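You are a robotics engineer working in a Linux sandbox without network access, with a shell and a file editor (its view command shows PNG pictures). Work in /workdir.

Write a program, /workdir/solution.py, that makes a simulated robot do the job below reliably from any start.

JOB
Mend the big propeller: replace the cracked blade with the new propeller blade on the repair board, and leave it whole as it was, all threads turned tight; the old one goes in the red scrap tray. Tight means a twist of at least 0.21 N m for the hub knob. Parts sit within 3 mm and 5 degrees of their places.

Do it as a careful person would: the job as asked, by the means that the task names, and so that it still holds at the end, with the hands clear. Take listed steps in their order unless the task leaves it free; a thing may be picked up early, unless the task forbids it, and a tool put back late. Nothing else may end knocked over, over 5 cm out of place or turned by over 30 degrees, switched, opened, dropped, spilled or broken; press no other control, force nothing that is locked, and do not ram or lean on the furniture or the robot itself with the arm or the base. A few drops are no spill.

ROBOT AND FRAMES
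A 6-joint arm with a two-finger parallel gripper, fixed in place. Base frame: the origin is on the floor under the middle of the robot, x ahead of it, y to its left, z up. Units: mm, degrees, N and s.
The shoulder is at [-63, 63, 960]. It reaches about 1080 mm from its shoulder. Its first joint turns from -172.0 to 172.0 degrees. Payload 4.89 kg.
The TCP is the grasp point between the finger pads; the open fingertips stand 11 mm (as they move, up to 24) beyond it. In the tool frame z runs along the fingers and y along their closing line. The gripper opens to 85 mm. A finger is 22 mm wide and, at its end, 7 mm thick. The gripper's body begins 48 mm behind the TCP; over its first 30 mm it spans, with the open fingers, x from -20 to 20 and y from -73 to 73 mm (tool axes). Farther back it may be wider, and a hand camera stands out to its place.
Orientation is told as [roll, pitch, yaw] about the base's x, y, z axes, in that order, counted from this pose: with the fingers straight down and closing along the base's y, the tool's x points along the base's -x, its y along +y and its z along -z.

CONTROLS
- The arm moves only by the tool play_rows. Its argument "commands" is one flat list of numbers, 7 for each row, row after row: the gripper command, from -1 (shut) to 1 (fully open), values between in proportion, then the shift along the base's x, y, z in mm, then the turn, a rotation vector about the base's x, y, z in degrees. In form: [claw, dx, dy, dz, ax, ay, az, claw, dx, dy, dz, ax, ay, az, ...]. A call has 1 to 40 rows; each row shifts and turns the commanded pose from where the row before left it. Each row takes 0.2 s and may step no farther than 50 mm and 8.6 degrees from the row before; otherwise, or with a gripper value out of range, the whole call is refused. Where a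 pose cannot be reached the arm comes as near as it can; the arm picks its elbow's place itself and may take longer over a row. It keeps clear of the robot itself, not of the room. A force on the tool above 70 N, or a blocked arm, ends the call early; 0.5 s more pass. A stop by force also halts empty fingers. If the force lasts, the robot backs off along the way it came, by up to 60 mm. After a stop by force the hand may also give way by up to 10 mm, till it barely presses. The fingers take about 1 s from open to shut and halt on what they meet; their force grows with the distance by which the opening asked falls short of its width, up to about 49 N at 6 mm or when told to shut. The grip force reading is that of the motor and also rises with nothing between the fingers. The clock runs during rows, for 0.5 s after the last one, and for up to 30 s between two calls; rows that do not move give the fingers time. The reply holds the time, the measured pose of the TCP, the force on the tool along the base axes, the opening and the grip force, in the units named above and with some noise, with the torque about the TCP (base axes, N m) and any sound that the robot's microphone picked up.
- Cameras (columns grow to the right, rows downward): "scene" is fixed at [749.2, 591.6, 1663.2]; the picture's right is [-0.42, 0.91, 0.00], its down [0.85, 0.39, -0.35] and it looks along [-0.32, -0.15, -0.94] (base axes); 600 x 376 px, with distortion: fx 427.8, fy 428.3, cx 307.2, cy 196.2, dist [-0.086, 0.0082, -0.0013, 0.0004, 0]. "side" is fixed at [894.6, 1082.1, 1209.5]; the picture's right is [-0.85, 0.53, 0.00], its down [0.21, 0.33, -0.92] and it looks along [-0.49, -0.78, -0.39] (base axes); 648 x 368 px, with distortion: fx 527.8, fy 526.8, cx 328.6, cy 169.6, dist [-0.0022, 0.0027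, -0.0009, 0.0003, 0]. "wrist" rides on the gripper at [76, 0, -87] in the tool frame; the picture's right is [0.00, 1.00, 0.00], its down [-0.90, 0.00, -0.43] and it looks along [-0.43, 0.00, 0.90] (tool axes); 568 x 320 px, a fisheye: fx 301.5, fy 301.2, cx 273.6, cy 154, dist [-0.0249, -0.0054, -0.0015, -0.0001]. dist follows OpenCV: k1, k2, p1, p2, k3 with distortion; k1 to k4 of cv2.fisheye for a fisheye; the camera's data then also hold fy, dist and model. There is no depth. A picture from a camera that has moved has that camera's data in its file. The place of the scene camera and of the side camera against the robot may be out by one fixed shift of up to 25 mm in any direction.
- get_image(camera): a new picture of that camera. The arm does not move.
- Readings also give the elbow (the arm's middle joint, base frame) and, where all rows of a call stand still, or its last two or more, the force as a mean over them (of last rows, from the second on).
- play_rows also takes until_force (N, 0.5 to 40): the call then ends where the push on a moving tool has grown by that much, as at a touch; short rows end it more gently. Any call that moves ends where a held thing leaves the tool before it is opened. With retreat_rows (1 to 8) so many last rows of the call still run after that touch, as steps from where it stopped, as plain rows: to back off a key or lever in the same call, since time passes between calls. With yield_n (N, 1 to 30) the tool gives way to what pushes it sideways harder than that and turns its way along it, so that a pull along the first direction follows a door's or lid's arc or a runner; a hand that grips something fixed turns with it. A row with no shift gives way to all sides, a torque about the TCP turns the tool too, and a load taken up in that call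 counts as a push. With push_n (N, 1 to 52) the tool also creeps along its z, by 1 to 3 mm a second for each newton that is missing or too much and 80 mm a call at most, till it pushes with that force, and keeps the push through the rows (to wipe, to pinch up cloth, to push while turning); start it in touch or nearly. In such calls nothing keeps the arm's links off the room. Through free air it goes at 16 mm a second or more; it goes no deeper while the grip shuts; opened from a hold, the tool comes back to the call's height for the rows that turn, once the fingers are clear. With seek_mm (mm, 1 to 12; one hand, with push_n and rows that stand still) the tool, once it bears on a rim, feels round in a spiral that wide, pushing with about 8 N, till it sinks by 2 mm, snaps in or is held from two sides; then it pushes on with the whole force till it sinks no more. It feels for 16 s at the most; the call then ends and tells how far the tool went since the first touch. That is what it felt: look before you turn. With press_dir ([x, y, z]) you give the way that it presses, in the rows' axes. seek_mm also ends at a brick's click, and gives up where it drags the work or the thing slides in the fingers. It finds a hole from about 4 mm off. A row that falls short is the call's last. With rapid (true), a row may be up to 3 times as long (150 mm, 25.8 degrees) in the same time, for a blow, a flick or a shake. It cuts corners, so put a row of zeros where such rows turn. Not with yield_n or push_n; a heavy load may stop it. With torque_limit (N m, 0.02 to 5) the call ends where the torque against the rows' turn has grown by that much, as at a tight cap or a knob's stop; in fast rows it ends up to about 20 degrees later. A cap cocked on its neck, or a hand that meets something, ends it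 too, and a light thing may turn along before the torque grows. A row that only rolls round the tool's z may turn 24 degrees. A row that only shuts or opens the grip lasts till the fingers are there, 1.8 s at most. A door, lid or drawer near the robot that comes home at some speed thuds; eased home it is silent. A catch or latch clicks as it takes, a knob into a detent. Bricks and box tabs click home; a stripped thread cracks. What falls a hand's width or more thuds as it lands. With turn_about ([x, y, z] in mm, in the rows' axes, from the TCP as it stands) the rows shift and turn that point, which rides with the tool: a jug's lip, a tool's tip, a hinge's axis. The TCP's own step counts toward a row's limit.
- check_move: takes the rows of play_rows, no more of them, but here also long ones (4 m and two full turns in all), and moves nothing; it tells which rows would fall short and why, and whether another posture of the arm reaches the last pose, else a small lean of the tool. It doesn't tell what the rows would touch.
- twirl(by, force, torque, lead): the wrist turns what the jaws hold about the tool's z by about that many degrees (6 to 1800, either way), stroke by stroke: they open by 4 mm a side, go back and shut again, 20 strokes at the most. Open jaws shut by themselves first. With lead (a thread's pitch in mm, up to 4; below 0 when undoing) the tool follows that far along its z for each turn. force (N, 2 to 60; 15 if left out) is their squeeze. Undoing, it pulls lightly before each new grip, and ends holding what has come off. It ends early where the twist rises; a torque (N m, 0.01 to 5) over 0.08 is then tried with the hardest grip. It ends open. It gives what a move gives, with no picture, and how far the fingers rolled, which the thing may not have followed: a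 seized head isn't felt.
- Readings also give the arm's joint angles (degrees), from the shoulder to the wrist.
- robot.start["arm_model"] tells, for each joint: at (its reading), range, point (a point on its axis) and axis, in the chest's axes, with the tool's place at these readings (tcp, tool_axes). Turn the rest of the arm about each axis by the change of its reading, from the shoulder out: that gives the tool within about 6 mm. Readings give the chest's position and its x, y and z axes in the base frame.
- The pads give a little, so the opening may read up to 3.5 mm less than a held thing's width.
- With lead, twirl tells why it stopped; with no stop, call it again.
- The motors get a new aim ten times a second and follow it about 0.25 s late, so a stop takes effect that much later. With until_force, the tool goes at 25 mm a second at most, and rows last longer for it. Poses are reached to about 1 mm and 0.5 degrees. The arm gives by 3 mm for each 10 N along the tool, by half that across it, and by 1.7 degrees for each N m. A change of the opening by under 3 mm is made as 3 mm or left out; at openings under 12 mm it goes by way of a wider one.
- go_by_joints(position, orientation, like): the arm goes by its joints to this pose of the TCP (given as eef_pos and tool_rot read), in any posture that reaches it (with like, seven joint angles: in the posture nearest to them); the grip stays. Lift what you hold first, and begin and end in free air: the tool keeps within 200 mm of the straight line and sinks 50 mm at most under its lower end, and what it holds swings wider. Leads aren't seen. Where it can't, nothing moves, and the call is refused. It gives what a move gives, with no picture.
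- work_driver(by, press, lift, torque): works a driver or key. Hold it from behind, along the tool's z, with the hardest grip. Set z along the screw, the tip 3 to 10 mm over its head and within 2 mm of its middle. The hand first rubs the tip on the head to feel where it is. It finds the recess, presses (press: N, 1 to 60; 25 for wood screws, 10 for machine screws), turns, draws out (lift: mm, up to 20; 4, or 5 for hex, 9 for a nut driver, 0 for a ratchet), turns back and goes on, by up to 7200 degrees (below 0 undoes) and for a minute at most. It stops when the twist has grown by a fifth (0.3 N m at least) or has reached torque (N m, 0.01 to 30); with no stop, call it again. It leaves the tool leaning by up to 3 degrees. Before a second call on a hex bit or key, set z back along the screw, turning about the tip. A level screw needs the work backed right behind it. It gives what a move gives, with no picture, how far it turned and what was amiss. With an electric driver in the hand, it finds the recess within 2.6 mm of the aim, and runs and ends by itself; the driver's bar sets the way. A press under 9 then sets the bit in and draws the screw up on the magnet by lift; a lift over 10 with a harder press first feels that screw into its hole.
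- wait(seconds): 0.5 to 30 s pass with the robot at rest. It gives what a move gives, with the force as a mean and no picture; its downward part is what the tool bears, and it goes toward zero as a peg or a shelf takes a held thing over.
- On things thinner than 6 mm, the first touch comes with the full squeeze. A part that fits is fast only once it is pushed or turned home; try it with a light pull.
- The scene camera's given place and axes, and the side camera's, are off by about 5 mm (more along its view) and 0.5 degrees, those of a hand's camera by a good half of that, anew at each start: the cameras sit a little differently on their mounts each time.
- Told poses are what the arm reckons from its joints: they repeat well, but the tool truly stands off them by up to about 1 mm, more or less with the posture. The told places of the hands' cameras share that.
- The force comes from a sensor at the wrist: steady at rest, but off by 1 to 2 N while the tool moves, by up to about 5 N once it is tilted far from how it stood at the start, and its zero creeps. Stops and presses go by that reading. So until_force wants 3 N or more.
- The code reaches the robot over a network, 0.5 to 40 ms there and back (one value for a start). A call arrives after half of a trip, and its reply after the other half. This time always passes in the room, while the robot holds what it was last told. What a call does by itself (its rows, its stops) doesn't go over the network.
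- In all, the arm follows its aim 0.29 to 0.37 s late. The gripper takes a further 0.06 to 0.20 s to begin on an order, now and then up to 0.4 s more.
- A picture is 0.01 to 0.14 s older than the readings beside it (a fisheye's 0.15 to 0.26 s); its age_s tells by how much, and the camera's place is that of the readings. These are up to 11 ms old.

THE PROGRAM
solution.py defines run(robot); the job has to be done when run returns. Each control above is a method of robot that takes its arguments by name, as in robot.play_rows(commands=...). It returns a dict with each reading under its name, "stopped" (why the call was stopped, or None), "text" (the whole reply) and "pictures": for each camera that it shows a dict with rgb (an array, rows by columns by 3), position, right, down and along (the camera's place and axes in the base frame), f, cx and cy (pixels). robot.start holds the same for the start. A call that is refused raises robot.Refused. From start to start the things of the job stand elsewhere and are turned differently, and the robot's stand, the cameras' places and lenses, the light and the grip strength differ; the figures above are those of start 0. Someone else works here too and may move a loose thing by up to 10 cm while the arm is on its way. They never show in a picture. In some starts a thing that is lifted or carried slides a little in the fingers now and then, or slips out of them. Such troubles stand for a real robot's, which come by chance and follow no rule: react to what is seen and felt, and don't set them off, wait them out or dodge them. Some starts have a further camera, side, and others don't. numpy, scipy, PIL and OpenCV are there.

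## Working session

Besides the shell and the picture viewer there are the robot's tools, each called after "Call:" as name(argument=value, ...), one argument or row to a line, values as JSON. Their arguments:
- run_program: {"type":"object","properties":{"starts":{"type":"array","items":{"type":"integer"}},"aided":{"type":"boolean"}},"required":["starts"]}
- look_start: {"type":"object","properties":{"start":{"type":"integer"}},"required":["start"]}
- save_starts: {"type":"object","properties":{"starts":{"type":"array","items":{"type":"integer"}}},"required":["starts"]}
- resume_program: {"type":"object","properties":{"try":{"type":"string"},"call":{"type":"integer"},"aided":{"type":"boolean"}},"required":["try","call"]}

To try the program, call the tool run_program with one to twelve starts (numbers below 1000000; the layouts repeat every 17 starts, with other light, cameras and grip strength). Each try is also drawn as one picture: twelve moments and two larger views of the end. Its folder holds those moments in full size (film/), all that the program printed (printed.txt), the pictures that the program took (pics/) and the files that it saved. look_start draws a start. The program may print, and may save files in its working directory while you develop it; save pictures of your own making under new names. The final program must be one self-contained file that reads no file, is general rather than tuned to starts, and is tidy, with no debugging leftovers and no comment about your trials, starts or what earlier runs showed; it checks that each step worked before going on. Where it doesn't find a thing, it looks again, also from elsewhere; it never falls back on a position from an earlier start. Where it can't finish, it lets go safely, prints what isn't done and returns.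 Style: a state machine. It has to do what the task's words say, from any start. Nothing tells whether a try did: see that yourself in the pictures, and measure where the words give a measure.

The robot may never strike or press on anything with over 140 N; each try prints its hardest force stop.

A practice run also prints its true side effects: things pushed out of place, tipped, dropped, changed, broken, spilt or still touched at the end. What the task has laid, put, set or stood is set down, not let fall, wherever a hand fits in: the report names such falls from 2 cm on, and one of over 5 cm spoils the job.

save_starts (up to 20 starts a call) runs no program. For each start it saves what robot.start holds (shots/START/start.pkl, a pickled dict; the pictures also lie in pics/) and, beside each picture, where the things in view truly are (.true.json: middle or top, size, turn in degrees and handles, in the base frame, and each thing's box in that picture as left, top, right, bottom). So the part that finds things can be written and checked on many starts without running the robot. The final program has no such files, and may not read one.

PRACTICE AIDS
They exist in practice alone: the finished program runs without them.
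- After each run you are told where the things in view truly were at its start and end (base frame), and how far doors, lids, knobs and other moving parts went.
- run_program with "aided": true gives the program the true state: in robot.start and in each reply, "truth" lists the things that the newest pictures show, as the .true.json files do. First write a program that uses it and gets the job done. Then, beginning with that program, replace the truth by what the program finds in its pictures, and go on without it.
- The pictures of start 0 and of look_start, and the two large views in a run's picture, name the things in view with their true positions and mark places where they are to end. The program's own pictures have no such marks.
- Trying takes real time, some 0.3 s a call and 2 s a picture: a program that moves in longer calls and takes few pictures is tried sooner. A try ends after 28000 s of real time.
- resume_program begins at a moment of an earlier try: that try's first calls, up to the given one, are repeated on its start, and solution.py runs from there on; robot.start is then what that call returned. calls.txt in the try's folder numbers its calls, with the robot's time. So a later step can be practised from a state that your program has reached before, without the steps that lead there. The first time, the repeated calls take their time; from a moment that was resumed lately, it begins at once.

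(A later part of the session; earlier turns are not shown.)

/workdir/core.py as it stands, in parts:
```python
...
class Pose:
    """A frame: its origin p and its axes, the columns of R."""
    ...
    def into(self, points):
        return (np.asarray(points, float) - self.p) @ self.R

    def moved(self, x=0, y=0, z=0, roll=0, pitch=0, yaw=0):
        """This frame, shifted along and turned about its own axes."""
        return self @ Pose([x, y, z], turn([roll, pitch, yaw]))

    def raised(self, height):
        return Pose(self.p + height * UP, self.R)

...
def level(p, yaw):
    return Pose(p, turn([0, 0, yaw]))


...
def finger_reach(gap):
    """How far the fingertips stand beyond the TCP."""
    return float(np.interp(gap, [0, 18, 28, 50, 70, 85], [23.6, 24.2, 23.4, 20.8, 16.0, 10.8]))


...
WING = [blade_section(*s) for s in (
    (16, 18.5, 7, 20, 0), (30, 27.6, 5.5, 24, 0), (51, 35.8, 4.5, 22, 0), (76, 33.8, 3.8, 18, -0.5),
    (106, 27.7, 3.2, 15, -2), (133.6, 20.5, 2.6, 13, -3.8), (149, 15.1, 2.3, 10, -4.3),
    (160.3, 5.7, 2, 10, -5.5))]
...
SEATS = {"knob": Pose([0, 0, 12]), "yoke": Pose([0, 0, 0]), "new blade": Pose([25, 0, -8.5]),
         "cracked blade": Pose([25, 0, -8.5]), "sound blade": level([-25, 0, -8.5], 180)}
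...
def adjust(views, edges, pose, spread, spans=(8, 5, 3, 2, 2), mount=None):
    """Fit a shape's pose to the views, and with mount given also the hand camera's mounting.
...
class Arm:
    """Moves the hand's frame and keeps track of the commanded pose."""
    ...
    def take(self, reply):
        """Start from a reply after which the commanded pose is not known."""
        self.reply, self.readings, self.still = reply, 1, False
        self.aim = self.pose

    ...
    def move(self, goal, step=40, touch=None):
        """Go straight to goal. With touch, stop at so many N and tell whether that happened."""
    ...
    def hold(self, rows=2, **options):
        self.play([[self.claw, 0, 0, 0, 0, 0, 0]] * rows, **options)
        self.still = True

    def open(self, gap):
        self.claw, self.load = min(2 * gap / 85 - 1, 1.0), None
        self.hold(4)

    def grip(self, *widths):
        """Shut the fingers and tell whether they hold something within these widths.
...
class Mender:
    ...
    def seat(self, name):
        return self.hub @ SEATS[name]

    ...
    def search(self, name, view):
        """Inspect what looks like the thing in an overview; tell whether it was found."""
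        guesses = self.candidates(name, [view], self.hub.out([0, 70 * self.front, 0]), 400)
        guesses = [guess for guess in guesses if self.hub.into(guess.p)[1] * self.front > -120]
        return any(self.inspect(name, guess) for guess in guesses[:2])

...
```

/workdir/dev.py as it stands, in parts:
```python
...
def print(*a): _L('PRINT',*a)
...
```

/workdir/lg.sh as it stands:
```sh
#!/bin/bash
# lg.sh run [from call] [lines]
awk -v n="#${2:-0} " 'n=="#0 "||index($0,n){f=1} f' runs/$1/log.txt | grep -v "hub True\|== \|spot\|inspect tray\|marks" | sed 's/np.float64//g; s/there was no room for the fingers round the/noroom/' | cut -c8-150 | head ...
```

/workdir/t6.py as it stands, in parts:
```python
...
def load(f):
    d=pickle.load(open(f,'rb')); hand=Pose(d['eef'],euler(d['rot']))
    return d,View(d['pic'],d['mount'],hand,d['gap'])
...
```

View /workdir/runs/039_start1714/film.png

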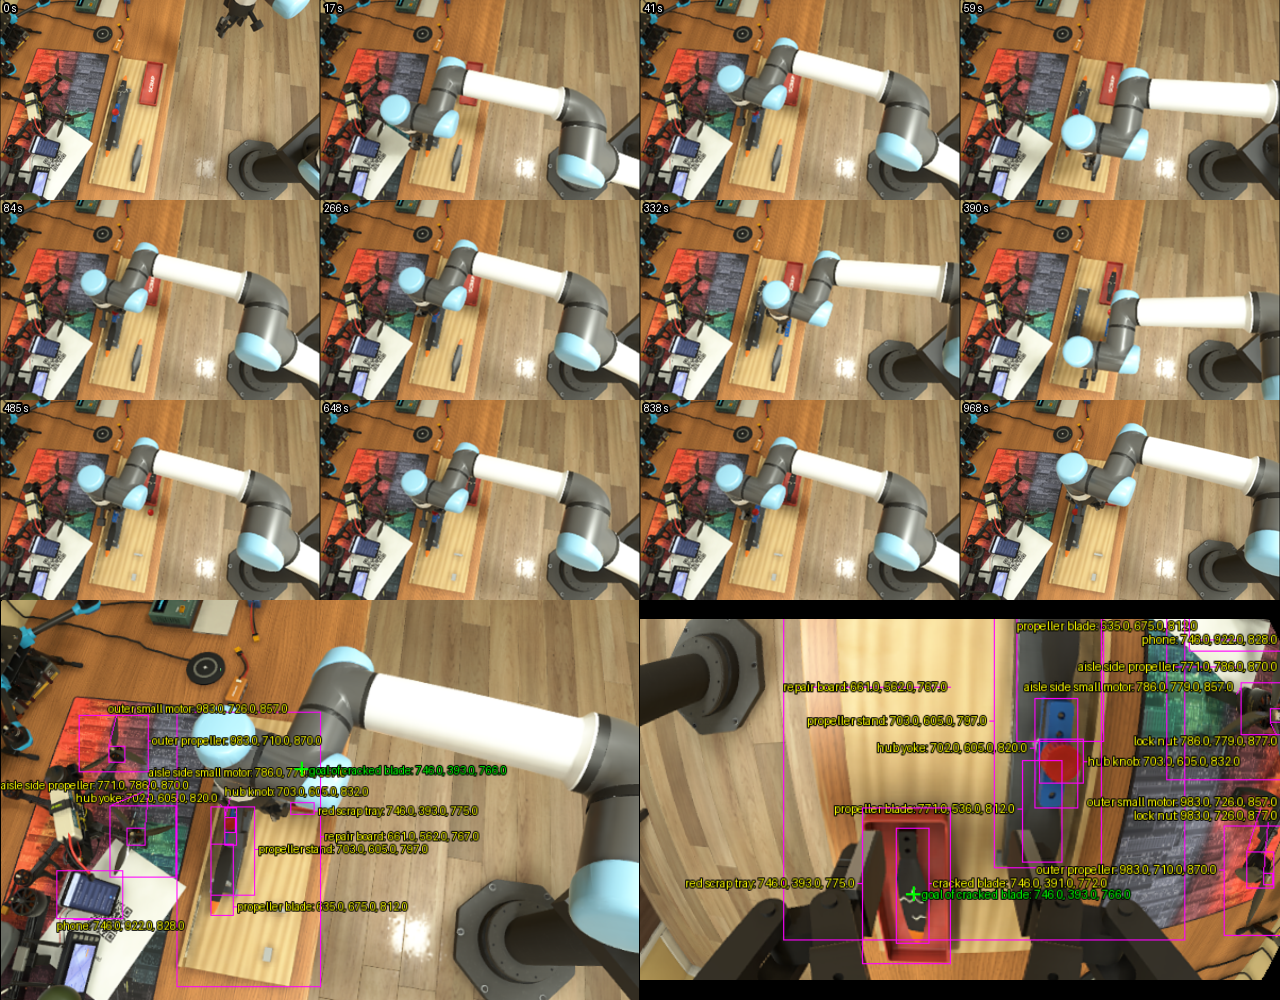

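```bash
cd /workdir && sed -n 280,442p runs/039_start1714/calls.txt | awk '{printf "%s:%s:%s ", $1,$2,substr($4,1,5)}'; echo; grep -h "KY undo" runs/035_*/log.txt | cut -c1-220
```

```text
280:496.6:check 281:498.5:play_ 282:500.1:play_ 283:501.6:play_ 284:502.6:play_ 285:502.6:get_i 286:503.7:play_ 287:505.4:play_ 288:507.7:play_ 289:509.3:play_ 290:510.4:play_ 291:510.4:get_i 292:511.9:play_ 293:513.6:play_ 294:514.9:play_ 295:516.0:play_ 296:516.0:get_i 297:517.3:play_ 298:519.1:play_ 299:582.9:twirl 300:583.8:play_ 301:648.3:twirl 302:649.2:play_ 303:687.1:twirl 304:688.6:play_ 305:689.6:play_ 306:689.7:check 307:690.7:play_ 308:691.8:play_ 309:691.8:get_i 310:691.9:check 311:695.1:play_ 312:696.2:play_ 313:696.2:get_i 314:698.6:play_ 315:699.5:play_ 316:703.1:play_ 317:704.0:play_ 318:704.9:play_ 319:706.9:play_ 320:707.8:play_ 321:709.7:play_ 322:723.2:twirl 323:735.8:twirl 324:748.3:twirl 325:749.8:play_ 326:750.9:play_ 327:750.9:check 328:752.1:play_ 329:753.2:play_ 330:753.2:get_i 331:755.1:play_ 332:755.1:check 333:756.4:play_ 334:757.5:play_ 335:757.5:get_i 336:757.6:check 337:763.2:play_ 338:764.3:play_ 339:764.3:get_i 340:766.0:play_ 341:771.7:play_ 342:773.5:play_ 343:794.0:twirl 344:795.0:play_ 345:796.7:play_ 346:796.7:check 347:800.6:play_ 348:801.7:play_ 349:801.7:get_i 350:801.8:check 351:801.8:check 352:803.3:play_ 353:804.1:play_ 354:807.0:play_ 355:808.9:play_ 356:810.7:play_ 357:812.0:play_ 358:812.0:check 359:812.9:play_ 360:814.0:play_ 361:814.0:get_i 362:814.1:check 363:814.1:check 364:815.6:play_ 365:817.3:play_ 366:821.1:play_ 367:822.9:play_ 368:824.8:play_ 369:826.1:play_ 370:826.1:check 371:827.0:play_ 372:828.0:play_ 373:828.1:get_i 374:828.1:check 375:833.8:play_ 376:834.8:play_ 377:834.9:get_i 378:834.9:check 379:838.2:play_ 380:839.2:play_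 381:839.3:get_i 382:839.3:check 383:842.6:play_ 384:843.6:play_ 385:843.7:get_i 386:845.7:play_ 387:846.5:play_ 388:848.4:play_ 389:849.3:play_ 390:873.5:twirl 391:874.9:play_ 392:876.0:play_ 393:876.0:check 394:876.9:play_ 395:878.0:play_ 396:878.0:get_i 397:878.0:check 398:881.3:play_ 399:882.4:play_ 400:882.4:get_i 401:884.9:play_ 402:885.7:play_ 403:889.5:play_ 404:890.3:play_ 405:891.2:play_ 406:893.5:play_ 407:894.3:play_ 408:896.2:play_ 409:908.9:twirl 410:921.3:twirl 411:934.0:twirl 412:935.4:play_ 413:936.5:play_ 414:936.5:check 415:937.4:play_ 416:938.5:play_ 417:938.5:get_i 418:940.2:play_ 419:940.2:check 420:941.5:play_ 421:942.5:play_ 422:942.5:get_i 423:942.6:check 424:948.1:play_ 425:949.1:play_ 426:949.2:get_i 427:949.2:check 428:954.7:play_ 429:955.8:play_ 430:955.8:get_i 431:955.9:check 432:958.9:play_ 433:960.0:play_ 434:960.0:get_i 435:960.1:check 436:963.3:play_ 437:964.4:play_ 438:964.4:get_i 439:965.0:check 440:966.7:play_ 441:967.7:play_ 442:967.8:get_i 
 777.0 #352 KY undo -153:0.47 -149:0.36 -145:0.36 -140:0.27 -136:0.26 -132:0.23 -128:0.13 -124:0.10 -120:0.08 -116:0.09 -112:0.08 -108:0.06 -104:0.06 -99:0.03 -95:0.03 -91:0.03
 767.4 #366 KY undo -142:0.07 -142:-0.05 -141:0.27 -138:0.18 -134:0.21 -130:0.10 -126:0.10 -122:0.10 -118:0.05 -114:0.06 -110:0.03 -106:0.01 -102:0.02 -98:0.06 -94:0.00 -90:0.01
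 750.2 #351 KY undo -153:0.46 -149:0.41 -145:0.39 -141:0.21 -137:0.22 -133:0.21 -128:0.18 -124:0.09 -120:0.11 -116:0.08 -112:0.09 -108:0.08 -104:0.06 -100:-0.01 -96:0.03 -91:0.04
 784.5 #351 KY undo -153:0.50 -149:0.36 -144:0.31 -140:0.30 -136:0.22 -132:0.21 -128:0.17 -124:0.13 -120:0.14 -116:0.06 -112:0.06 -108:0.05 -103:0.05 -99:0.06 -95:0.03 -91:0.01
 771.6 #366 KY undo -152:0.42 -148:0.37 -144:0.27 -140:0.28 -136:0.25 -132:0.21 -128:0.16 -124:0.15 -119:0.14 -115:0.07 -111:0.08 -107:0.07 -103:0.06 -99:0.07 -95:0.04 -91:0.05
 858.2 #496 KY undo -61:0.04 -61:0.02 -61:0.03 -61:0.04 -61:0.11 -61:0.10 -61:0.06 -61:0.06 -61:0.06 -61:-0.01 -61:0.06 -61:0.09 -61:0.11 -61:0.04 -61:0.05 -61:0.07
```

```bash
cd /workdir && cat > meas2.py <<'EOF'


# ================= measure the knob's twist at the end of a try: first a little on, then back
def run(robot):
    arm=Arm(robot); f=open('log.txt','w')
    def L(*a): f.write(' '.join(map(str,a))+'\n'); f.flush()
    def knob():
        t=robot.get_image(camera='wrist')['truth']; t=t['things'] if isinstance(t,dict) else t
        return [x for x in t if x['name']=='hub knob'][0]
    k=knob(); goal=level(np.add(k['centre'],[0,0,finger_reach(27)-5.2]),-45)
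    arm.open(42); arm.move(goal.raised(50)); arm.move(goal,5,touch=8); arm.hold(3)
    zero=arm.reply['moment'][2]
    arm.grip(27); L('start',k,'zero',zero,'gap',arm.gap,arm.reply['grip_force'])
    out=[]
    for i in range(16):
        r=robot.play_rows(commands=[-1,0,0,0,0,0,4.0]+[-1,0,0,0,0,0,0]*3); out.append('%.0f:%.2f'%(knob()['yaw'],zero-r['moment'][2]))
    L(' '.join(out))
    arm.take(r); arm.open(42); arm.move(arm.aim.raised(50))
EOF
cat core.py meas2.py > solution.py; tail -1 runs/039_start1714/calls.txt; tail -1 runs/039_start1715/calls.txt
```

```text
442 967.8 s get_image
379 813.8 s get_image
```

Call:
resume_program(
  try="039_start1714",
  call=442,
  aided=true,
)

```text
start 1714: the program ran to its end; ended at 1004 s after 40 calls; force stops 0; side effects: none; picture: runs/040_start1714/film.png
truly, at the start (base frame, mm): propeller blade middle [634.0, 674.0, 812.0], turned 135.0 degrees; propeller blade middle [496.0, 642.0, 778.0], turned -45.0 degrees; hub yoke middle [703.0, 605.0, 820.0], turned -45.0 degrees; hub knob middle [703.0, 605.0, 832.0], turned -45.0 degrees; cracked blade middle [772.0, 536.0, 812.0], turned -45.0 degrees; scrap top [746.0, 393.0, 766.0], turned -45.0 degrees; red scrap tray middle [746.0, 393.0, 775.0], turned -45.0 degrees
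truly, at the end (base frame, mm): propeller blade middle [634.0, 674.0, 812.0], turned 134.0 degrees; propeller blade middle [771.0, 536.0, 812.0], turned -45.0 degrees; hub yoke middle [702.0, 605.0, 820.0], turned -45.0 degrees; hub knob middle [703.0, 605.0, 832.0], turned -163.0 degrees; cracked blade middle [746.0, 391.0, 772.0], turned -45.0 degrees; scrap top [746.0, 393.0, 766.0], turned -45.0 degrees; propeller stand middle [703.0, 605.0, 797.0], turned -45.0 degrees; repair board middle [661.0, 562.0, 767.0], turned -45.0 degrees; lock nut middle [786.0, 779.0, 877.0], turned -45.0 degrees; aisle side propeller middle [771.0, 786.0, 870.0], turned -45.0 degrees; aisle side small motor middle [786.0, 779.0, 857.0], turned to 0.0 degrees (shut 0.0, open 360.0); red scrap tray middle [746.0, 393.0, 775.0], turned -45.0 degrees; outer propeller middle [983.0, 710.0, 870.0], turned -45.0 degrees; outer small motor middle [983.0, 726.0, 857.0], turned to -0.0 degrees (shut 0.0, open 360.0); phone middle [746.0, 922.0, 828.0], turned -48.0 degrees; cream flight battery middle [865.0, 880.0, 881.0], turned -45.0 degrees
truly, parts that move: aisle side small motor turns from 0 (shut) to 360 (open) degrees: 0 at the start, 0 to 0 on the way, 0 at the end; outer small motor turns from 0 (shut) to 360 (open) degrees: -0 at the start, -0 to -0 on the way, -0 at the end; battery strap turns from 0 (shut) to 150 (open) degrees: -0 at the start, -0 to -0 on the way, -0 at the end; phone stand turns from 0 (shut) to 44 (open) degrees: 44 at the start, 44 to 44 on the way, 44 at the end; inner whip aerial turns from 0 (shut) to 75 (open) degrees: -0 at the start, -0 to -0 on the way, -0 at the end; phone power button slides from 0 (shut) to 1 (open) mm: -0 at the start, -0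 to -0 on the way, -0 at the end
```

Call:
resume_program(
  try="039_start1715",
  call=379,
  aided=true,
)

```text
start 1715: the program ran to its end; ended at 851 s after 40 calls; force stops 0; side effects: none; picture: runs/041_start1715/film.png
truly, at the start (base frame, mm): propeller blade middle [599.0, 567.0, 812.0], turned 135.0 degrees; propeller blade middle [461.0, 536.0, 778.0], turned -45.0 degrees; hub yoke middle [668.0, 499.0, 820.0], turned -45.0 degrees; hub knob middle [668.0, 499.0, 832.0], turned -45.0 degrees; cracked blade middle [737.0, 430.0, 812.0], turned -45.0 degrees; scrap top [711.0, 286.0, 766.0], turned -45.0 degrees
truly, at the end (base frame, mm): propeller blade middle [600.0, 568.0, 812.0], turned 134.0 degrees; propeller blade middle [736.0, 429.0, 812.0], turned -45.0 degrees; hub yoke middle [668.0, 498.0, 820.0], turned -45.0 degrees; hub knob middle [668.0, 498.0, 832.0], turned 89.0 degrees; cracked blade middle [711.0, 286.0, 772.0], turned -45.0 degrees; scrap top [711.0, 286.0, 766.0], turned -45.0 degrees; propeller stand middle [668.0, 498.0, 797.0], turned -45.0 degrees; repair board middle [626.0, 456.0, 767.0], turned -45.0 degrees; aisle side propeller middle [736.0, 679.0, 870.0], turned -45.0 degrees; aisle side small motor middle [751.0, 672.0, 857.0], turned to 0.0 degrees (shut 0.0, open 360.0); red scrap tray middle [711.0, 286.0, 775.0], turned -45.0 degrees; outer propeller middle [948.0, 604.0, 870.0], turned -45.0 degrees; outer small motor middle [948.0, 620.0, 857.0], turned to -0.0 degrees (shut 0.0, open 360.0); phone middle [711.0, 816.0, 828.0], turned -48.0 degrees; cream flight battery middle [830.0, 773.0, 881.0], turned -45.0 degrees; battery strap middle [878.0, 760.0, 901.0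], turned to -0.0 degrees (shut 0.0, open 150.0)
truly, parts that move: aisle side small motor turns from 0 (shut) to 360 (open) degrees: 0 at the start, 0 to 0 on the way, 0 at the end; outer small motor turns from 0 (shut) to 360 (open) degrees: -0 at the start, -0 to -0 on the way, -0 at the end; battery strap turns from 0 (shut) to 150 (open) degrees: -0 at the start, -0 to -0 on the way, -0 at the end; phone stand turns from 0 (shut) to 44 (open) degrees: 44 at the start, 44 to 44 on the way, 44 at the end; receiver power button slides from 0 (shut) to 1 (open) mm: -0 at the start, -0 to -0 on the way, -0 at the end; receiver channel button slides from 0 (shut) to 1 (open) mm: -0 at the start, -0 to -0 on the way, -0 at the end; aisle side heavy motor turns from 0 (shut) to 360 (open) degrees: 0 at the start, 0 to 0 on the way, 0 at the end; inner whip aerial turns from 0 (shut) to 75 (open) degrees: -0 at the start, -0 to -0 on the way, -0 at the end
```

```bash
cd /workdir && cp core.py solution.py; for d in runs/04*; do echo $d; cut -c1-400 $d/log.txt; done
```

```text
runs/040_start1714
start {'name': 'hub knob', 'centre': [703.0, 605.0, 832.0], 'size': [28.0, 27.0, 15.0], 'yaw': 145.0, 'tilt': 0, 'foot_top_z': [825.0, 840.0]} zero 0.01 gap 27.7 43.9
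145:0.11 145:0.12 145:0.44 149:0.44 153:0.41 157:0.33 161:0.28 165:0.23 169:0.16 173:0.13 177:0.08 -179:0.05 -175:0.11 -171:0.01 -167:0.08 -163:0.06
runs/041_start1715
start {'name': 'hub knob', 'centre': [668.0, 498.0, 832.0], 'size': [28.0, 27.0, 15.0], 'yaw': 38.0, 'tilt': 0, 'foot_top_z': [825.0, 840.0]} zero 0.04 gap 27.8 41.3
38:0.08 38:0.04 38:0.37 40:0.42 44:0.46 48:0.34 52:0.27 56:0.21 60:0.26 64:0.15 68:0.09 72:0.14 77:0.10 81:0.09 85:0.09 89:0.04
```

```bash
cd /workdir; ./lg.sh 038_start71 972 40; cat show.py t6.py
```

```text
#972 DROP new blade at [-14. -77. -11.]
#972 PRINT fit_blade: dropped
#982   inspect new blade True 0.78 0.61 [752.3 458.3 767.0|-0.0 0.0 -36.0] err [0.9 0.7 3. ] yaw -36 tilt 167
#987   plan new blade ([0.0 0.0 -21.5|0.0 0.0 0.0], ((18.0), (18.0)), 34)
#992   there new blade True [0.58] [753.5 457.3 767.0|-0.0 0.0 -36.4] err [ 1.8 -0.8  3. ] yaw -36 tilt 167
#996 STOP stopped in row 5: the held thing left the tool; the commanded pose is now the measured one [753.6, 457.1, 805.9]
#996 PRINT fit_blade: the part slipped out of the fingers
#1006   inspect new blade True 0.77 0.6 [753.3 460.6 768.3|-0.0 0.0 -38.4] err [0.1 0.6 4.3] yaw -38 tilt 167
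#1011   plan new blade ([0.0 0.0 -21.5|0.0 0.0 0.0], ((18.0), (18.0)), 34)
#1016   there new blade True [0.58] [754.1 460.2 768.3|-0.0 0.0 -39.0] err [ 0.4 -0.5  4.3] yaw -38 tilt 167
#1022   grip new blade [0.81] [0.2 0.0 -21.7|0.0 1.0 -0.0] err [ 0.9  0.7 -2.2] yaw -40 tilt 179
#1028   grip new blade [0.7] [0.3 0.1 -21.8|-0.0 1.4 -0.0] err [ 0.8  0.4 -3.1] yaw -46 tilt 178
#1030     touch at [791.0 516.5 832.5|-0.1 -1.8 -44.9] goal z 828.4 [1.0, -3.9, 1.7]
#1030   let go new blade [791.0 516.9 811.9|0.0 -0.0 -45.0] hand [791.0 516.5 832.5|-0.1 -1.8 -44.9]
#1033     short row 13 (row 13: joint 3 at its end (1 is at the shoulder); short by 4.0 mm and 3.0
#1041   inspect new blade True 0.62 0.4 [791.8 516.2 811.1|-1.3 -2.0 -45.1] err [-0.1 -0.1  4.6] yaw -45 tilt 179
#1049   inspect yoke True 0.92 0.92 [651.9 455.8 765.7|-0.0 0.0 -44.8] err [-0.1 -0.2 -0.6] yaw -45 tilt 0
#1054   plan yoke ([0.0 0.0 -21.0|0.0 0.0 0.0], ((18.0), (18.0)), 34)
#1059   there yoke True [0.99] [652.2 456.1 765.7|-0.0 0.0 -44.8] err [ 0.2  0.1 -0.6] yaw -45 tilt 0
#1065   grip yoke [0.91] [0.5 0.1 -21.4|0.0 -0.4 -0.3] err [ 0.3 -0.1 -2.1] yaw -45 tilt 0
#1071   grip yoke [0.95] [-0.5 0.3 -20.3|0.0 0.4 -0.5] err [-0.6  0.6 -0.9] yaw -45 tilt 1
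#1073     touch at [774.0 534.3 840.9|0.1 -0.3 -44.5] goal z 835.5 [0.1, -0.8, 1.0]
#1073   let go yoke [773.8 534.5 820.4|0.0 -0.0 -45.1] hand [774.0 534.3 840.9|0.1 -0.3 -44.5]
#1083   inspect yoke True 0.9 0.9 [773.9 534.7 820.2|0.0 0.0 -44.8] err [-0.1  0.7 -1.1] yaw -45 tilt 0
#1091   inspect knob True 1.0 1.0 [703.0 407.0 768.4|0.0 -0.0 -45.1] err [ 0.  -0.  -0.9] yaw -66 tilt 0
#1096   plan knob ([0.0 0.0 -18.0|0.0 0.0 0.0], ((27.0), (27.0)), 43)
#1101   there knob True [1.0] [703.6 406.8 768.4|0.0 -0.0 -45.1] err [ 0.6 -0.2 -0.9] yaw -66 tilt 0
#1107   grip knob [0.97] [0.1 -0.1 -17.6|-0.0 -0.0 -0.0] err [-0.3  0.2 -0.8] yaw -66 tilt 0
#1109 DROP knob at [ -1. -70. -35.]
#1109 PRINT fit_knob: dropped
#1119   inspect knob True 0.99 0.97 [713.9 446.0 768.5|0.0 -0.0 -44.2] err [-0.1  0.  -0.8] yaw -68 tilt 0
#1124   plan knob ([0.0 0.0 -18.0|0.0 0.0 0.0], ((27.0), (27.0)), 43)
#1129   there knob True [1.0] [714.4 445.8 768.5|0.0 -0.0 -44.2] err [ 0.4 -0.2 -0.8] yaw -68 tilt 0
#1135   grip knob [1.0] [0.2 0.1 -18.3|-0.0 0.0 0.0] err [ 0.3 -0.4 -1.2] yaw -68 tilt 0
#1139 DROP knob at [ 0. -0. 34.]
#1139 PRINT fit_knob: dropped
#1149   inspect knob True 0.9 0.88 [745.9 508.0 768.9|0.0 -0.0 -45.3] err [-0.1  1.  -0.4] yaw -79 tilt 0
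#1154   plan knob ([-0.0 0.0 -22.3|-28.0 -0.0 90.0], ((27.0), (27.0)), 43)
#1159   there knob True [1.0] [746.1 508.1 768.9|0.0 -0.0 -45.3] err [ 0.1  1.1 -0.4] yaw -79 tilt 0
#1163   grip knob [] [-0.5 0.0 -22.2|-0.0 -28.0 0.0] err [-11.2 -10.4  30.2] yaw -79 tilt 0
import sys,pickle,numpy as np,cv2
out,cols,scale=sys.argv[1],int(sys.argv[2]),float(sys.argv[3]); ims=[]
for f in sys.argv[4:]:
    d=pickle.load(open(f,'rb')); im=np.ascontiguousarray(np.asarray(d['pic']['rgb'],np.uint8)[...,::-1])
    im=cv2.resize(im,None,fx=scale,fy=scale,interpolation=cv2.INTER_CUBIC); cv2.putText(im,f.split('/')[-1],(4,14),0,.5,(255,255,255),1); ims.append(im)
while len(ims)%cols: ims.append(ims[0]*0)
cv2.imwrite(out,np.vstack([np.hstack(ims[i:i+cols]) for i in range(0,len(ims),cols)]))
import sys,glob,pickle,numpy as np
from core import *
def load(f):
    d=pickle.load(open(f,'rb')); hand=Pose(d['eef'],euler(d['rot']))
    return d,View(d['pic'],d['mount'],hand,d['gap'])
if __name__=='__main__':
  for run in sys.argv[1:]:
    log=open(run+'/log.txt').read().split('\n')
    n0=[int(l.split()[1][1:]) for l in log if 'let go new blade' in l][-1]
    times={int(l.split()[0]):float(l.split()[1]) for l in open(run+'/calls.txt')}
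    fs=sorted(glob.glob(run+'/i*.pkl')); hub0=Pose(*pickle.load(open([f for f in fs if int(f[-7:-4])>38][0],'rb'))['hub'])
    out=[]
    for f in fs:
        n=int(f[-7:-4])
        if n<n0: continue
        d,v=load(f)
        if d['held'] or d['hub'] is None: continue
        hub=Pose(*d['hub']); res=[]
        for name in ('new blade','sound blade'):
            seat=hub@SEATS[name]
            ed=lambda eye:[(c,p[p[:,0]>25],t[p[:,0]>25]) for c,p,t in blade_edges(eye)]
            tip=v.index(seat.out([[150,0,-4]]))
            if not v.open[tip][0] or np.linalg.norm(seat.into(v.pose.p)[:2]-[80,0])>150: res.append('-'); continue
            s,p,_=adjust([v],ed,seat,[1,0.2,0.1,0,0,2])
            res.append('%.1f'%(seat.into(p.out(BLADE.middle))[1]) if s>0.5 else '?')
        if res!=['-','-']: out.append('%d:%s/%s'%(times[n],*res))
    print(run[5:],' '.join(out))
```

```bash
cd /workdir && grep -H "inspect \(new\|cracked\) blade True" runs/0{16,17,18,19,20,21,22,23,24,25,36,37,38}_*/log.txt 2>/dev/null | grep -v "tilt [0-9]$\|tilt 1[0-9]$" | sed 's/runs.//; s/.log.txt: *[0-9.]*//; s/   inspect//' | cut -c1-170 | head -60
```

```text
017_start22 #209 new blade True 0.49 0.24 [655.9 556.3 763.2|-56.0 -4.6 -45.1] err [ 0.8 -3.  -5. ] yaw -44 tilt 60
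017_start22 #230 new blade True 0.78 0.55 [653.2 557.2 771.6|-28.4 1.6 -40.4] err [ 0.3 -0.8 -0.4] yaw -40 tilt 25
017_start22 #251 new blade True 0.79 0.57 [653.2 557.3 771.6|-29.2 1.5 -40.5] err [ 0.4 -0.7 -0.2] yaw -40 tilt 25
017_start22 #272 new blade True 0.77 0.58 [653.3 557.0 771.1|-29.1 1.5 -40.5] err [ 0.4 -1.1 -0.7] yaw -40 tilt 25
017_start22 #293 new blade True 0.78 0.4 [653.3 557.2 771.7|-29.7 1.6 -40.5] err [ 0.5 -0.8 -0.2] yaw -40 tilt 25
017_start22 #314 new blade True 0.78 0.58 [653.3 557.2 771.5|-30.0 1.5 -40.4] err [ 0.4 -0.8 -0.4] yaw -40 tilt 25
017_start22 #335 new blade True 0.79 0.56 [653.2 557.2 771.6|-29.8 1.4 -40.5] err [ 0.3 -0.8 -0.2] yaw -40 tilt 25
017_start22 #356 new blade True 0.8 0.57 [653.2 557.1 772.1|-29.5 1.6 -40.4] err [ 0.4 -0.9  0. ] yaw -40 tilt 25
017_start22 #376 new blade True 0.78 0.57 [653.1 557.1 771.3|-28.7 1.4 -40.5] err [ 0.2 -1.  -0.6] yaw -40 tilt 25
017_start22 #397 new blade True 0.79 0.59 [653.3 557.1 772.0|-29.3 1.6 -40.5] err [ 0.4 -0.9  0.1] yaw -41 tilt 25
017_start22 #417 new blade True 0.8 0.59 [653.2 557.0 772.0|-29.3 1.4 -40.5] err [ 0.3 -1.1  0.3] yaw -41 tilt 25
017_start22 #437 new blade True 0.81 0.6 [653.1 556.8 772.3|-29.7 1.6 -40.4] err [ 0.2 -1.2  0.3] yaw -41 tilt 25
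017_start22 #457 new blade True 0.79 0.6 [653.2 557.1 771.6|-28.9 1.5 -40.5] err [ 0.3 -0.9 -0.3] yaw -41 tilt 25
017_start22 #477 new blade True 0.8 0.59 [653.3 557.0 772.2|-29.6 1.7 -40.4] err [ 0.4 -1.  -0. ] yaw -41 tilt 25
017_start22 #497 new blade True 0.79 0.43 [653.3 557.2 771.8|-29.8 1.6 -40.5] err [ 0.4 -0.8 -0.1] yaw -41 tilt 25
017_start22 #518 new blade True 0.8 0.57 [653.2 557.0 771.9|-29.3 1.6 -40.5] err [ 0.3 -1.  -0. ] yaw -41 tilt 25
017_start22 #539 new blade True 0.8 0.61 [653.0 557.2 771.7|-28.7 1.4 -40.6] err [ 0.1 -0.9 -0.1] yaw -41 tilt 25
017_start22 #560 new blade True 0.8 0.58 [653.3 556.8 772.4|-29.3 1.7 -40.4] err [ 0.4 -1.2  0.3] yaw -41 tilt 25
017_start22 #580 new blade True 0.8 0.58 [653.3 557.0 772.3|-29.8 1.7 -40.5] err [ 0.4 -1.   0.1] yaw -41 tilt 25
017_start22 #600 new blade True 0.79 0.58 [653.3 556.9 772.4|-29.5 1.6 -40.5] err [ 0.4 -1.2  0.4] yaw -41 tilt 25
017_start22 #620 new blade True 0.8 0.59 [653.2 557.1 771.6|-29.6 1.3 -40.5] err [ 0.3 -1.  -0.1] yaw -41 tilt 25
017_start22 #641 new blade True 0.79 0.6 [653.3 557.2 771.2|-28.5 1.5 -40.5] err [ 0.3 -0.9 -0.6] yaw -41 tilt 25
017_start22 #662 new blade True 0.79 0.59 [653.2 557.0 772.3|-29.8 1.5 -40.5] err [ 0.4 -1.1  0.3] yaw -41 tilt 25
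017_start22 #683 new blade True 0.79 0.6 [653.2 557.0 772.0|-29.2 1.4 -40.5] err [ 0.3 -1.1  0.2] yaw -41 tilt 25
017_start25 #617 new blade True 0.76 0.5 [690.5 440.7 770.2|-62.6 -2.4 -39.1] err [-1.3 -0.  -1.7] yaw -40 tilt 65
017_start25 #637 new blade True 0.84 0.42 [692.2 441.8 772.3|-33.2 1.6 -41.7] err [-0.7 -0.4  0.3] yaw -42 tilt 30
017_start25 #657 new blade True 0.82 0.61 [692.4 441.6 771.5|-26.6 1.4 -41.5] err [-0.4 -0.4 -0.4] yaw -42 tilt 24
017_start27 #244 cracked blade True 0.81 0.12 [753.1 478.6 770.7|-23.1 1.5 -44.3] err [ 0.9 -0.   4.8] yaw -46 tilt 167
017_start27 #264 cracked blade True 0.81 0.8 [753.7 478.7 771.1|-20.6 2.0 -44.5] err [ 1.4 -0.1  4.6] yaw -46 tilt 167
017_start27 #284 cracked blade True 0.85 0.15 [753.5 479.4 770.0|163.7 4.5 -45.8] err [-0.1 -0.4  0.3] yaw -46 tilt 167
017_start27 #304 cracked blade True 0.81 0.81 [753.8 478.9 771.2|-20.3 1.9 -44.6] err [1.4 0.  4.8] yaw -46 tilt 167
017_start27 #324 cracked blade True 0.84 0.84 [753.3 479.3 769.8|165.3 4.6 -45.7] err [-0.2 -0.4 -0.1] yaw -46 tilt 167
017_start27 #345 cracked blade True 0.82 0.13 [753.5 479.5 768.8|165.7 4.3 -45.7] err [ 0.  -0.2 -0.7] yaw -46 tilt 167
017_start27 #366 cracked blade True 0.83 0.14 [753.8 479.0 770.3|161.9 4.8 -45.7] err [ 0.2 -0.8  1.3] yaw -46 tilt 167
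017_start27 #387 cracked blade True 0.8 0.78 [753.9 478.6 771.2|-20.0 2.1 -44.5] err [ 1.6 -0.2  5.5] yaw -46 tilt 167
017_start27 #407 cracked blade True 0.83 0.82 [753.8 478.8 770.6|-20.0 1.7 -44.6] err [ 1.4 -0.1  5.4] yaw -46 tilt 167
017_start27 #427 cracked blade True 0.82 0.81 [753.5 479.8 768.4|167.2 4.3 -45.7] err [-0.  0. -0.] yaw -46 tilt 167
017_start27 #448 cracked blade True 0.83 0.82 [753.7 478.7 771.3|-19.3 1.9 -44.6] err [ 1.3 -0.1  4.9] yaw -46 tilt 167
017_start27 #468 cracked blade True 0.83 0.14 [753.7 479.1 770.2|162.9 4.7 -45.8] err [ 0.1 -0.7  0.3] yaw -46 tilt 167
017_start27 #488 cracked blade True 0.82 0.81 [753.4 478.5 764.4|-18.2 -0.7 -44.4] err [ 1.2 -0.3  1.3] yaw -46 tilt 167
017_start27 #509 cracked blade True 0.82 0.82 [753.3 478.6 763.9|-15.6 -0.8 -44.6] err [ 0.9 -0.3  1. ] yaw -46 tilt 167
017_start27 #530 cracked blade True 0.84 0.84 [753.3 478.3 762.0|-18.2 -1.8 -44.4] err [ 1.  -0.4  0.3] yaw -46 tilt 167
017_start27 #551 cracked blade True 0.83 0.82 [753.3 478.1 761.2|-18.4 -2.1 -44.4] err [ 1.  -0.6 -0.2] yaw -46 tilt 167
017_start27 #572 cracked blade True 0.84 0.83 [753.0 478.4 762.1|-17.9 -1.5 -44.4] err [ 0.7 -0.3  1. ] yaw -46 tilt 167
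017_start27 #593 cracked blade True 0.83 0.82 [753.4 478.2 761.3|-18.7 -2.0 -44.4] err [ 1.2 -0.5 -0.2] yaw -46 tilt 167
017_start27 #614 cracked blade True 0.83 0.17 [753.5 478.3 760.0|-16.6 -2.3 -44.5] err [ 1.2 -0.5 -1.1] yaw -46 tilt 167
017_start27 #635 cracked blade True 0.83 0.82 [753.4 478.1 760.7|-17.3 -2.3 -44.5] err [ 1.1 -0.6 -0.5] yaw -46 tilt 167
017_start27 #656 cracked blade True 0.84 0.84 [753.3 478.2 760.6|-18.4 -2.3 -44.5] err [ 1.1 -0.5 -0.4] yaw -46 tilt 167
017_start27 #677 cracked blade True 0.83 0.83 [753.1 478.4 760.9|-17.5 -2.3 -44.5] err [ 0.8 -0.4 -0.1] yaw -46 tilt 167
017_start27 #698 cracked blade True 0.83 0.83 [753.3 478.2 760.5|-18.7 -2.5 -44.5] err [ 0.9 -0.6 -0.3] yaw -46 tilt 167
017_start27 #719 cracked blade True 0.81 0.81 [753.4 478.2 760.9|-18.3 -2.3 -44.5] err [ 1.1 -0.6 -0.2] yaw -46 tilt 167
018_start28 #519 new blade True 0.74 0.13 [671.1 400.5 771.8|-32.7 0.9 -33.9] err [ 0.3 -0.9  0.7] yaw -34 tilt 28
018_start28 #543 new blade True 0.75 0.11 [672.8 398.6 771.7|-31.2 1.5 -32.8] err [ 0.8 -0.6 -0.2] yaw -33 tilt 28
018_start28 #627 new blade True 0.84 0.17 [652.9 417.4 772.1|-32.3 1.7 -34.8] err [ 0.4 -1.  -0.1] yaw -35 tilt 29
018_start28 #648 new blade True 0.79 0.15 [653.3 417.7 771.4|-31.5 1.5 -35.0] err [ 0.7 -0.9 -0.5] yaw -35 tilt 28
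018_start28 #669 new blade True 0.81 0.14 [653.3 417.7 771.5|-29.1 1.4 -35.1] err [ 0.6 -1.  -0.2] yaw -35 tilt 25
018_start29 #505 cracked blade True 0.81 0.16 [689.2 531.7 769.1|-175.4 -1.1 -31.7] err [ 0.8 -1.4  0.5] yaw -32 tilt 176
018_start29 #530 cracked blade True 0.79 0.11 [689.5 535.1 767.6|172.3 0.8 -34.6] err [ 0.3 -1.   0.6] yaw -34 tilt 173
018_start29 #560 cracked blade True 0.66 0.63 [696.2 440.7 773.9|164.5 4.6 -44.9] err [ 0.4 -1.3  0.1] yaw -45 tilt 167
018_start30 #475 cracked blade True 0.78 0.13 [650.7 439.3 769.5|166.3 4.0 -42.2] err [ 0.3 -0.3  0.4] yaw -42 tilt 167
```

```bash
cd /workdir && ls runs/038_start71/i*.pkl | sed 's/.*\/i//; s/.pkl//' | sort -n | awk '$1>940 && $1<1045' | tr '\n' ' '; grep -l "PRINT.*slipped" runs/0{09,10,11,12,13,14,15,26,27,35}_*/log.txt 2>/dev/null | wc -l; grep -h "slipped" runs/0{13,14,15,26,27,35}_*/log.txt runs/0{28,39}_*/printed.txt | sed 's/.*PRINT //' | sort | uniq -c; ls -d runs/0{13,14,15,26,27,35,28,39}_* | wc -l
```

```text
948 953 957 963 978 982 986 992 1002 1006 1010 1016 1022 1028 1037 1041 7
      1 fit_blade: the part slipped out of the fingers
      2 fit_knob: the part slipped out of the fingers
      3 park_yoke: the part slipped out of the fingers
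      1 scrap_blade: the part slipped out of the fingers
      4 unscrew_knob: the part slipped out of the fingers
52
```

```bash
cd /workdir && R=runs/038_start71; python3 show.py v/a.png 2 1.3 $R/i953.pkl $R/i957.pkl $R/i978.pkl $R/i982.pkl $R/i1037.pkl $R/i1041.pkl
```

```text
(no output)
```

View /workdir/v/a.png

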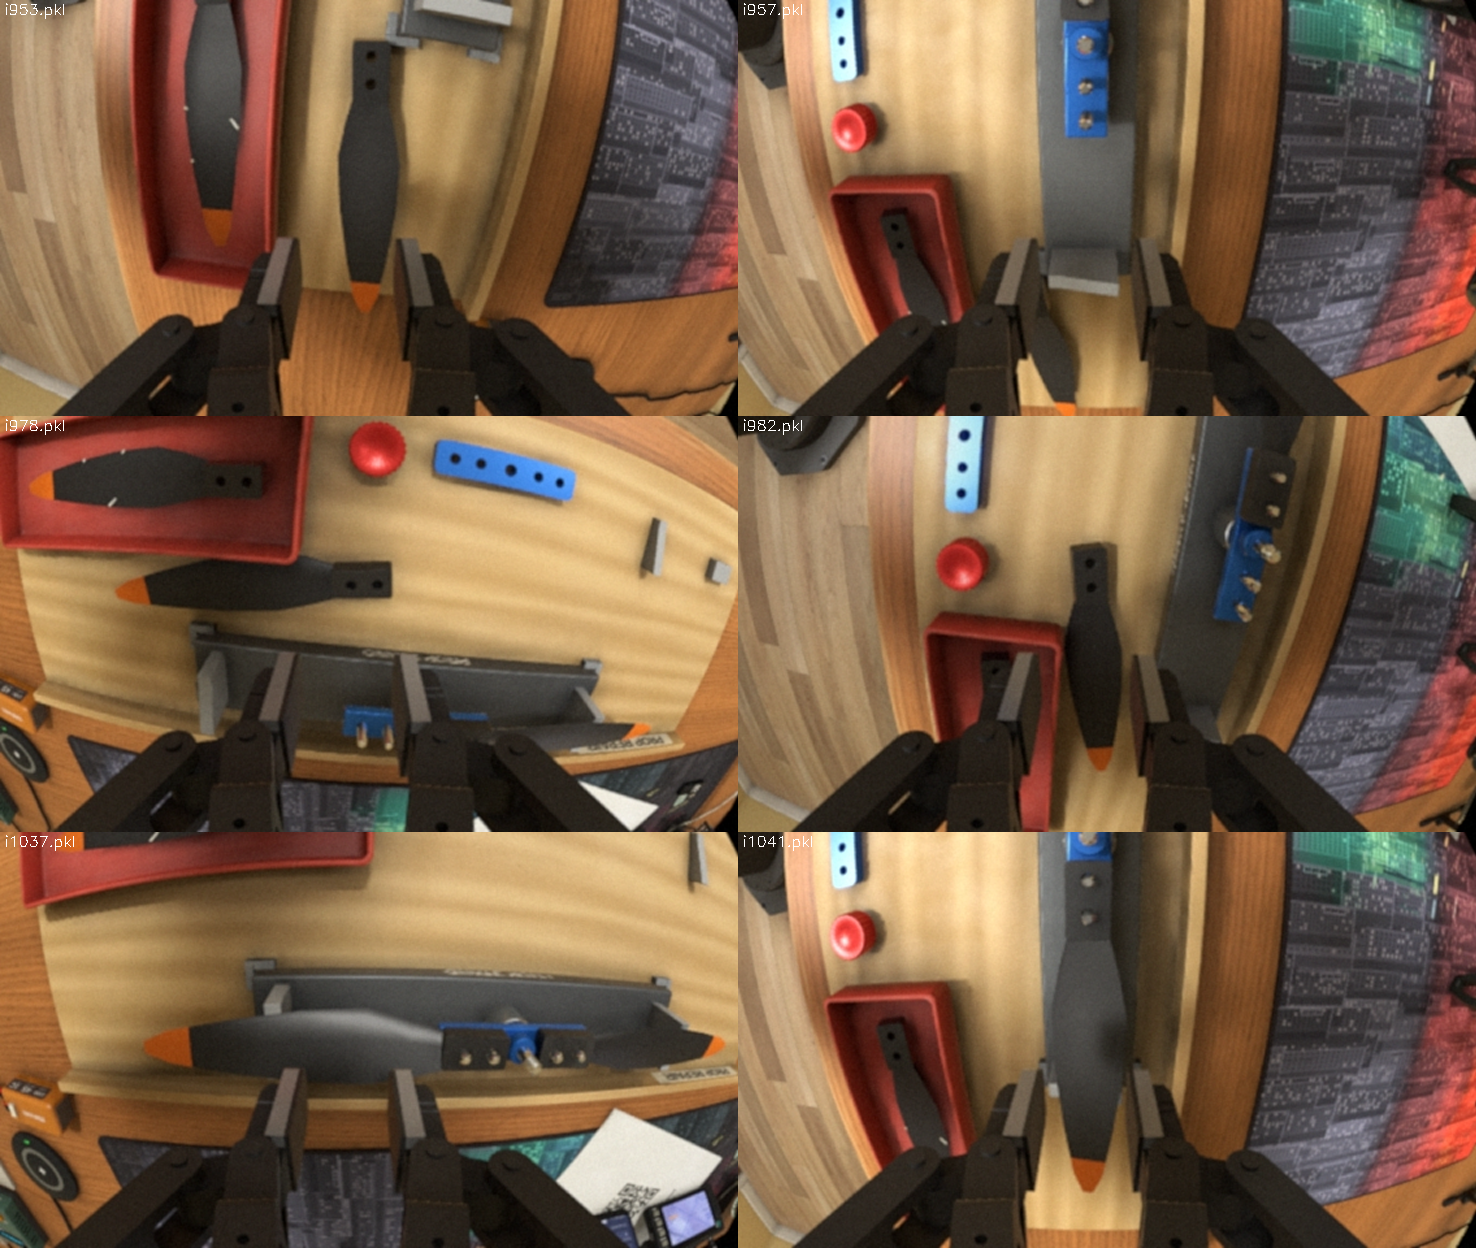

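```bash
cd /workdir && ./lg.sh 038_start71 0 2000 | awk '/DROP new blade/{f=1} f' | head -42 | cut -c1-135
```

```text
#839 DROP new blade at [25. -0. 23.]
#839 PRINT fit_blade: dropped
#849   inspect new blade True 0.74 0.58 [756.0 484.4 768.0|-7.6 -1.8 -41.8] err [0.1 0.2 4.2] yaw -42 tilt 172
#853   plan new blade None
#853   ways [(-87, [2.0, -30.0]), (-87, [1.0, -25.0]), (-87, [1.0, -20.0])]
#861   pushed new blade [21.8 -66.5 -32.0|0.1 0.0 93.4]
#861 PRINT fit_blade: noroom new blade
#871   inspect new blade True 0.74 0.14 [782.0 458.2 768.7|-13.2 -2.2 -39.4] err [1.  0.2 5.5] yaw -40 tilt 174
#875   plan new blade None
#875   ways [(-84, [-17.0, -31.0]), (-84, [-20.0, -35.0]), (-84, [-22.0, -39.0])]
#883   pushed new blade [138.9 -44.2 -30.3|-0.1 -0.2 95.5]
#883 PRINT fit_blade: noroom new blade
#886     short row 2 (row 2: joint 3 at its end (1 is at the shoulder); short by 24.0 mm and 0.0 
#887     short row 2 (row 2: joint 3 at its end (1 is at the shoulder); short by 7.0 mm and 0.0 d
#892     short row 9, 12 (row 9: joint 3 at its end (1 is at the shoulder); short by 3.0 mm and 3
#896   inspect new blade True 0.86 0.16 [870.7 387.2 769.7|164.0 4.5 -39.9] err [ 0.1 -0.2  1. ] yaw -40 tilt 166
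#901   plan new blade ([0.0 0.0 -24.2|164.0 28.0 0.0], ((18.0), (19.508878706223303)), 36)
#906   there new blade True [0.74] [871.1 387.1 769.6|164.0 4.5 -39.8] err [ 0.6 -0.2  0.9] yaw -40 tilt 166
#910   grip new blade [] [0.4 -0.0 -24.1|164.0 28.0 0.0] err [-10.5   9.1  32.9] yaw -40 tilt 166
#910 PRINT fit_blade: there is no free place on the board
#910 PRINT clearing the hand: there is no free place on the board
#910 PRINT clearing the hand: there is no free place on the board
#911     touch at [852.2 402.9 790.2|0.0 -23.6 -39.6] goal z 761.7 [0.5, -0.8, 0.9]
#911   let go new blade [859.9 396.5 768.3|164.0 4.4 -39.6] hand [852.2 402.9 790.2|0.0 -23.6 -39.6]
#915     short row 15, 16 (row 15: joint 3 at its end (1 is at the shoulder); short by 4.0 mm and
#920     short row 4, 9 (row 4: joint 3 at its end (1 is at the shoulder); short by 3.0 mm and 8.
#924   inspect new blade True 0.85 0.84 [860.5 397.1 769.5|162.5 4.4 -38.9] err [-0.2 -0.3 -0. ] yaw -39 tilt 167
#929   plan new blade ([0.0 0.0 -21.4|162.5 14.0 0.0], ((18.0), (19.57093695041902)), 36)
#934   there new blade True [0.76] [860.3 397.0 769.6|162.6 4.5 -38.6] err [-0.2 -0.1 -0.1] yaw -39 tilt 167
#938   grip new blade [] [0.1 0.0 -21.1|162.5 14.0 0.0] err [-3.1  2.  17.2] yaw -39 tilt 167
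#938 PRINT fit_blade: there is no free place on the board
#938 PRINT clearing the hand: there is no free place on the board
#938 PRINT clearing the hand: there is no free place on the board
#939     touch at [855.3 401.4 796.6|-0.1 -9.6 -38.8] goal z 761.7 [0.0, -1.4, 0.5]
#939   let go new blade [858.1 399.1 775.8|162.4 4.4 -38.8] hand [855.3 401.4 796.6|-0.1 -9.6 -38.8]
#943     short row 12, 13, 14 (row 12: joint 3 at its end (1 is at the shoulder); short by 3.0 mm
#944     short row 14 (row 14: joint 3 at its end (1 is at the shoulder); short by 4.0 mm and 3.0
#949     short row 9, 12 (row 9: joint 3 at its end (1 is at the shoulder); short by 3.0 mm and 3
#953   inspect new blade True 0.82 0.72 [858.4 399.2 767.2|-0.0 -0.0 -39.1] err [ 0.7 -0.5  2.2] yaw -39 tilt 174
#958   plan new blade ([-8.0 0.0 -21.5|0.0 0.0 0.0], ((18.0), (18.0)), 34)
#963   there new blade True [0.68] [858.3 399.1 767.2|-0.0 -0.0 -39.0] err [ 0.6 -0.5  2.2] yaw -39 tilt 174
#967   grip new blade [] [-8.1 -0.0 -21.4|0.0 0.0 0.0] err [ 1.1  0.3 19.4] yaw -39 tilt 174
```

```bash
cd /workdir && cat > t13.py <<'EOF'
import sys,glob,re,pickle,numpy as np
from t6 import *
for run in sys.argv[1:]:
    try: log=open(run+'/log.txt').read().split('\n')
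    except: continue
    ls=[l for l in log if 'inspect new blade True' in l and re.search(r' 81[0-3]\.\d\|',l)]
    if not ls: continue
    n=int(ls[-1].split()[1][1:]); fs=sorted(glob.glob(run+'/i*.pkl'),key=lambda f:int(f.split('/i')[-1][:-4]))
    fs=[f for f in fs if int(f.split('/i')[-1][:-4])<=n][-2:]
    (d,a),(_,b)=load(fs[0]),load(fs[1]); seat=Pose(*d['hub'])@SEATS['new blade']; out=[]
    for roll in (0,180):
        s,p,_=adjust([a,b],wing_edges,seat.moved(roll=roll),[1,.5,.3,1,2,2],(12,8,5,3,2))
        out.append('%.2f tip %.1f'%(s,seat.into(p.out(WING[-1].mean(0)))[2]))
    print(run[5:],*out,ls[-1].split('tilt')[-1],sep=' | ')
EOF
python3 t13.py runs/03[5-8]_* runs/02[67]_* runs/01[5-9]_* 2>&1 | cut -c1-100
```

```text
035_start1702 | 0.70 tip -5.9 | 0.57 tip -1.8 |  0
035_start1703 | 0.74 tip -6.2 | 0.54 tip -2.1 |  0
035_start1704 | 0.69 tip -5.4 | 0.53 tip -1.3 |  0
035_start46 | 0.69 tip -5.9 | 0.53 tip -2.4 |  0
035_start47 | 0.75 tip -5.7 | 0.58 tip -0.8 |  0
038_start62 | 0.71 tip -6.0 | 0.51 tip -1.8 |  0
038_start64 | 0.70 tip -6.4 | 0.57 tip -2.4 |  0
038_start65 | 0.76 tip -6.8 | 0.66 tip -2.5 |  0
038_start67 | 0.68 tip -5.9 | 0.57 tip -1.7 |  0
038_start69 | 0.72 tip -6.7 | 0.61 tip -2.8 |  0
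038_start71 | 0.64 tip -0.7 | 0.67 tip 1.2 |  179
026_start44 | 0.68 tip -6.1 | 0.51 tip -2.1 |  0
026_start45 | 0.73 tip -6.7 | 0.58 tip -2.8 |  0
026_start46 | 0.71 tip -6.1 | 0.55 tip -2.0 |  0
026_start47 | 0.74 tip -6.7 | 0.60 tip -2.5 |  0
026_start48 | 0.69 tip -5.6 | 0.53 tip -1.4 |  0
026_start49 | 0.70 tip -6.9 | 0.57 tip -3.2 |  0
027_start54 | 0.69 tip -6.8 | 0.54 tip -2.8 |  0
027_start56 | 0.76 tip -6.5 | 0.64 tip -2.4 |  0
027_start61 | 0.73 tip -6.3 | 0.55 tip -2.4 |  0
027_start78 | 0.72 tip -6.0 | 0.53 tip -1.9 |  0
015_start1 | 0.66 tip -6.5 | 0.50 tip -3.7 |  0
015_start10 | 0.72 tip -5.8 | 0.54 tip -1.8 |  0
015_start11 | 0.64 tip -5.7 | 0.53 tip -1.8 |  0
015_start12 | 0.77 tip -6.2 | 0.63 tip -1.8 |  0
015_start2 | 0.76 tip -6.2 | 0.61 tip -1.4 |  0
015_start7 | 0.75 tip -5.9 | 0.61 tip -1.9 |  0
015_start8 | 0.68 tip -6.1 | 0.58 tip -2.3 |  0
015_start9 | 0.69 tip -6.5 | 0.55 tip -2.5 |  0
016_start13 | 0.65 tip -6.6 | 0.50 tip -2.2 |  0
016_start16 | 0.69 tip -6.6 | 0.54 tip -2.4 |  0
016_start21 | 0.69 tip -5.7 | 0.56 tip -1.5 |  0
017_start23 | 0.70 tip -6.1 | 0.53 tip -1.9 |  0
017_start24 | 0.73 tip -6.0 | 0.57 tip -2.0 |  0
018_start29 | 0.73 tip -6.6 | 0.63 tip -2.8 |  0
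018_start30 | 0.67 tip -7.0 | 0.58 tip -2.9 |  0
018_start31 | 0.72 tip -5.9 | 0.54 tip -1.9 |  0
018_start35 | 0.68 tip -5.3 | 0.54 tip -1.2 |  0
```

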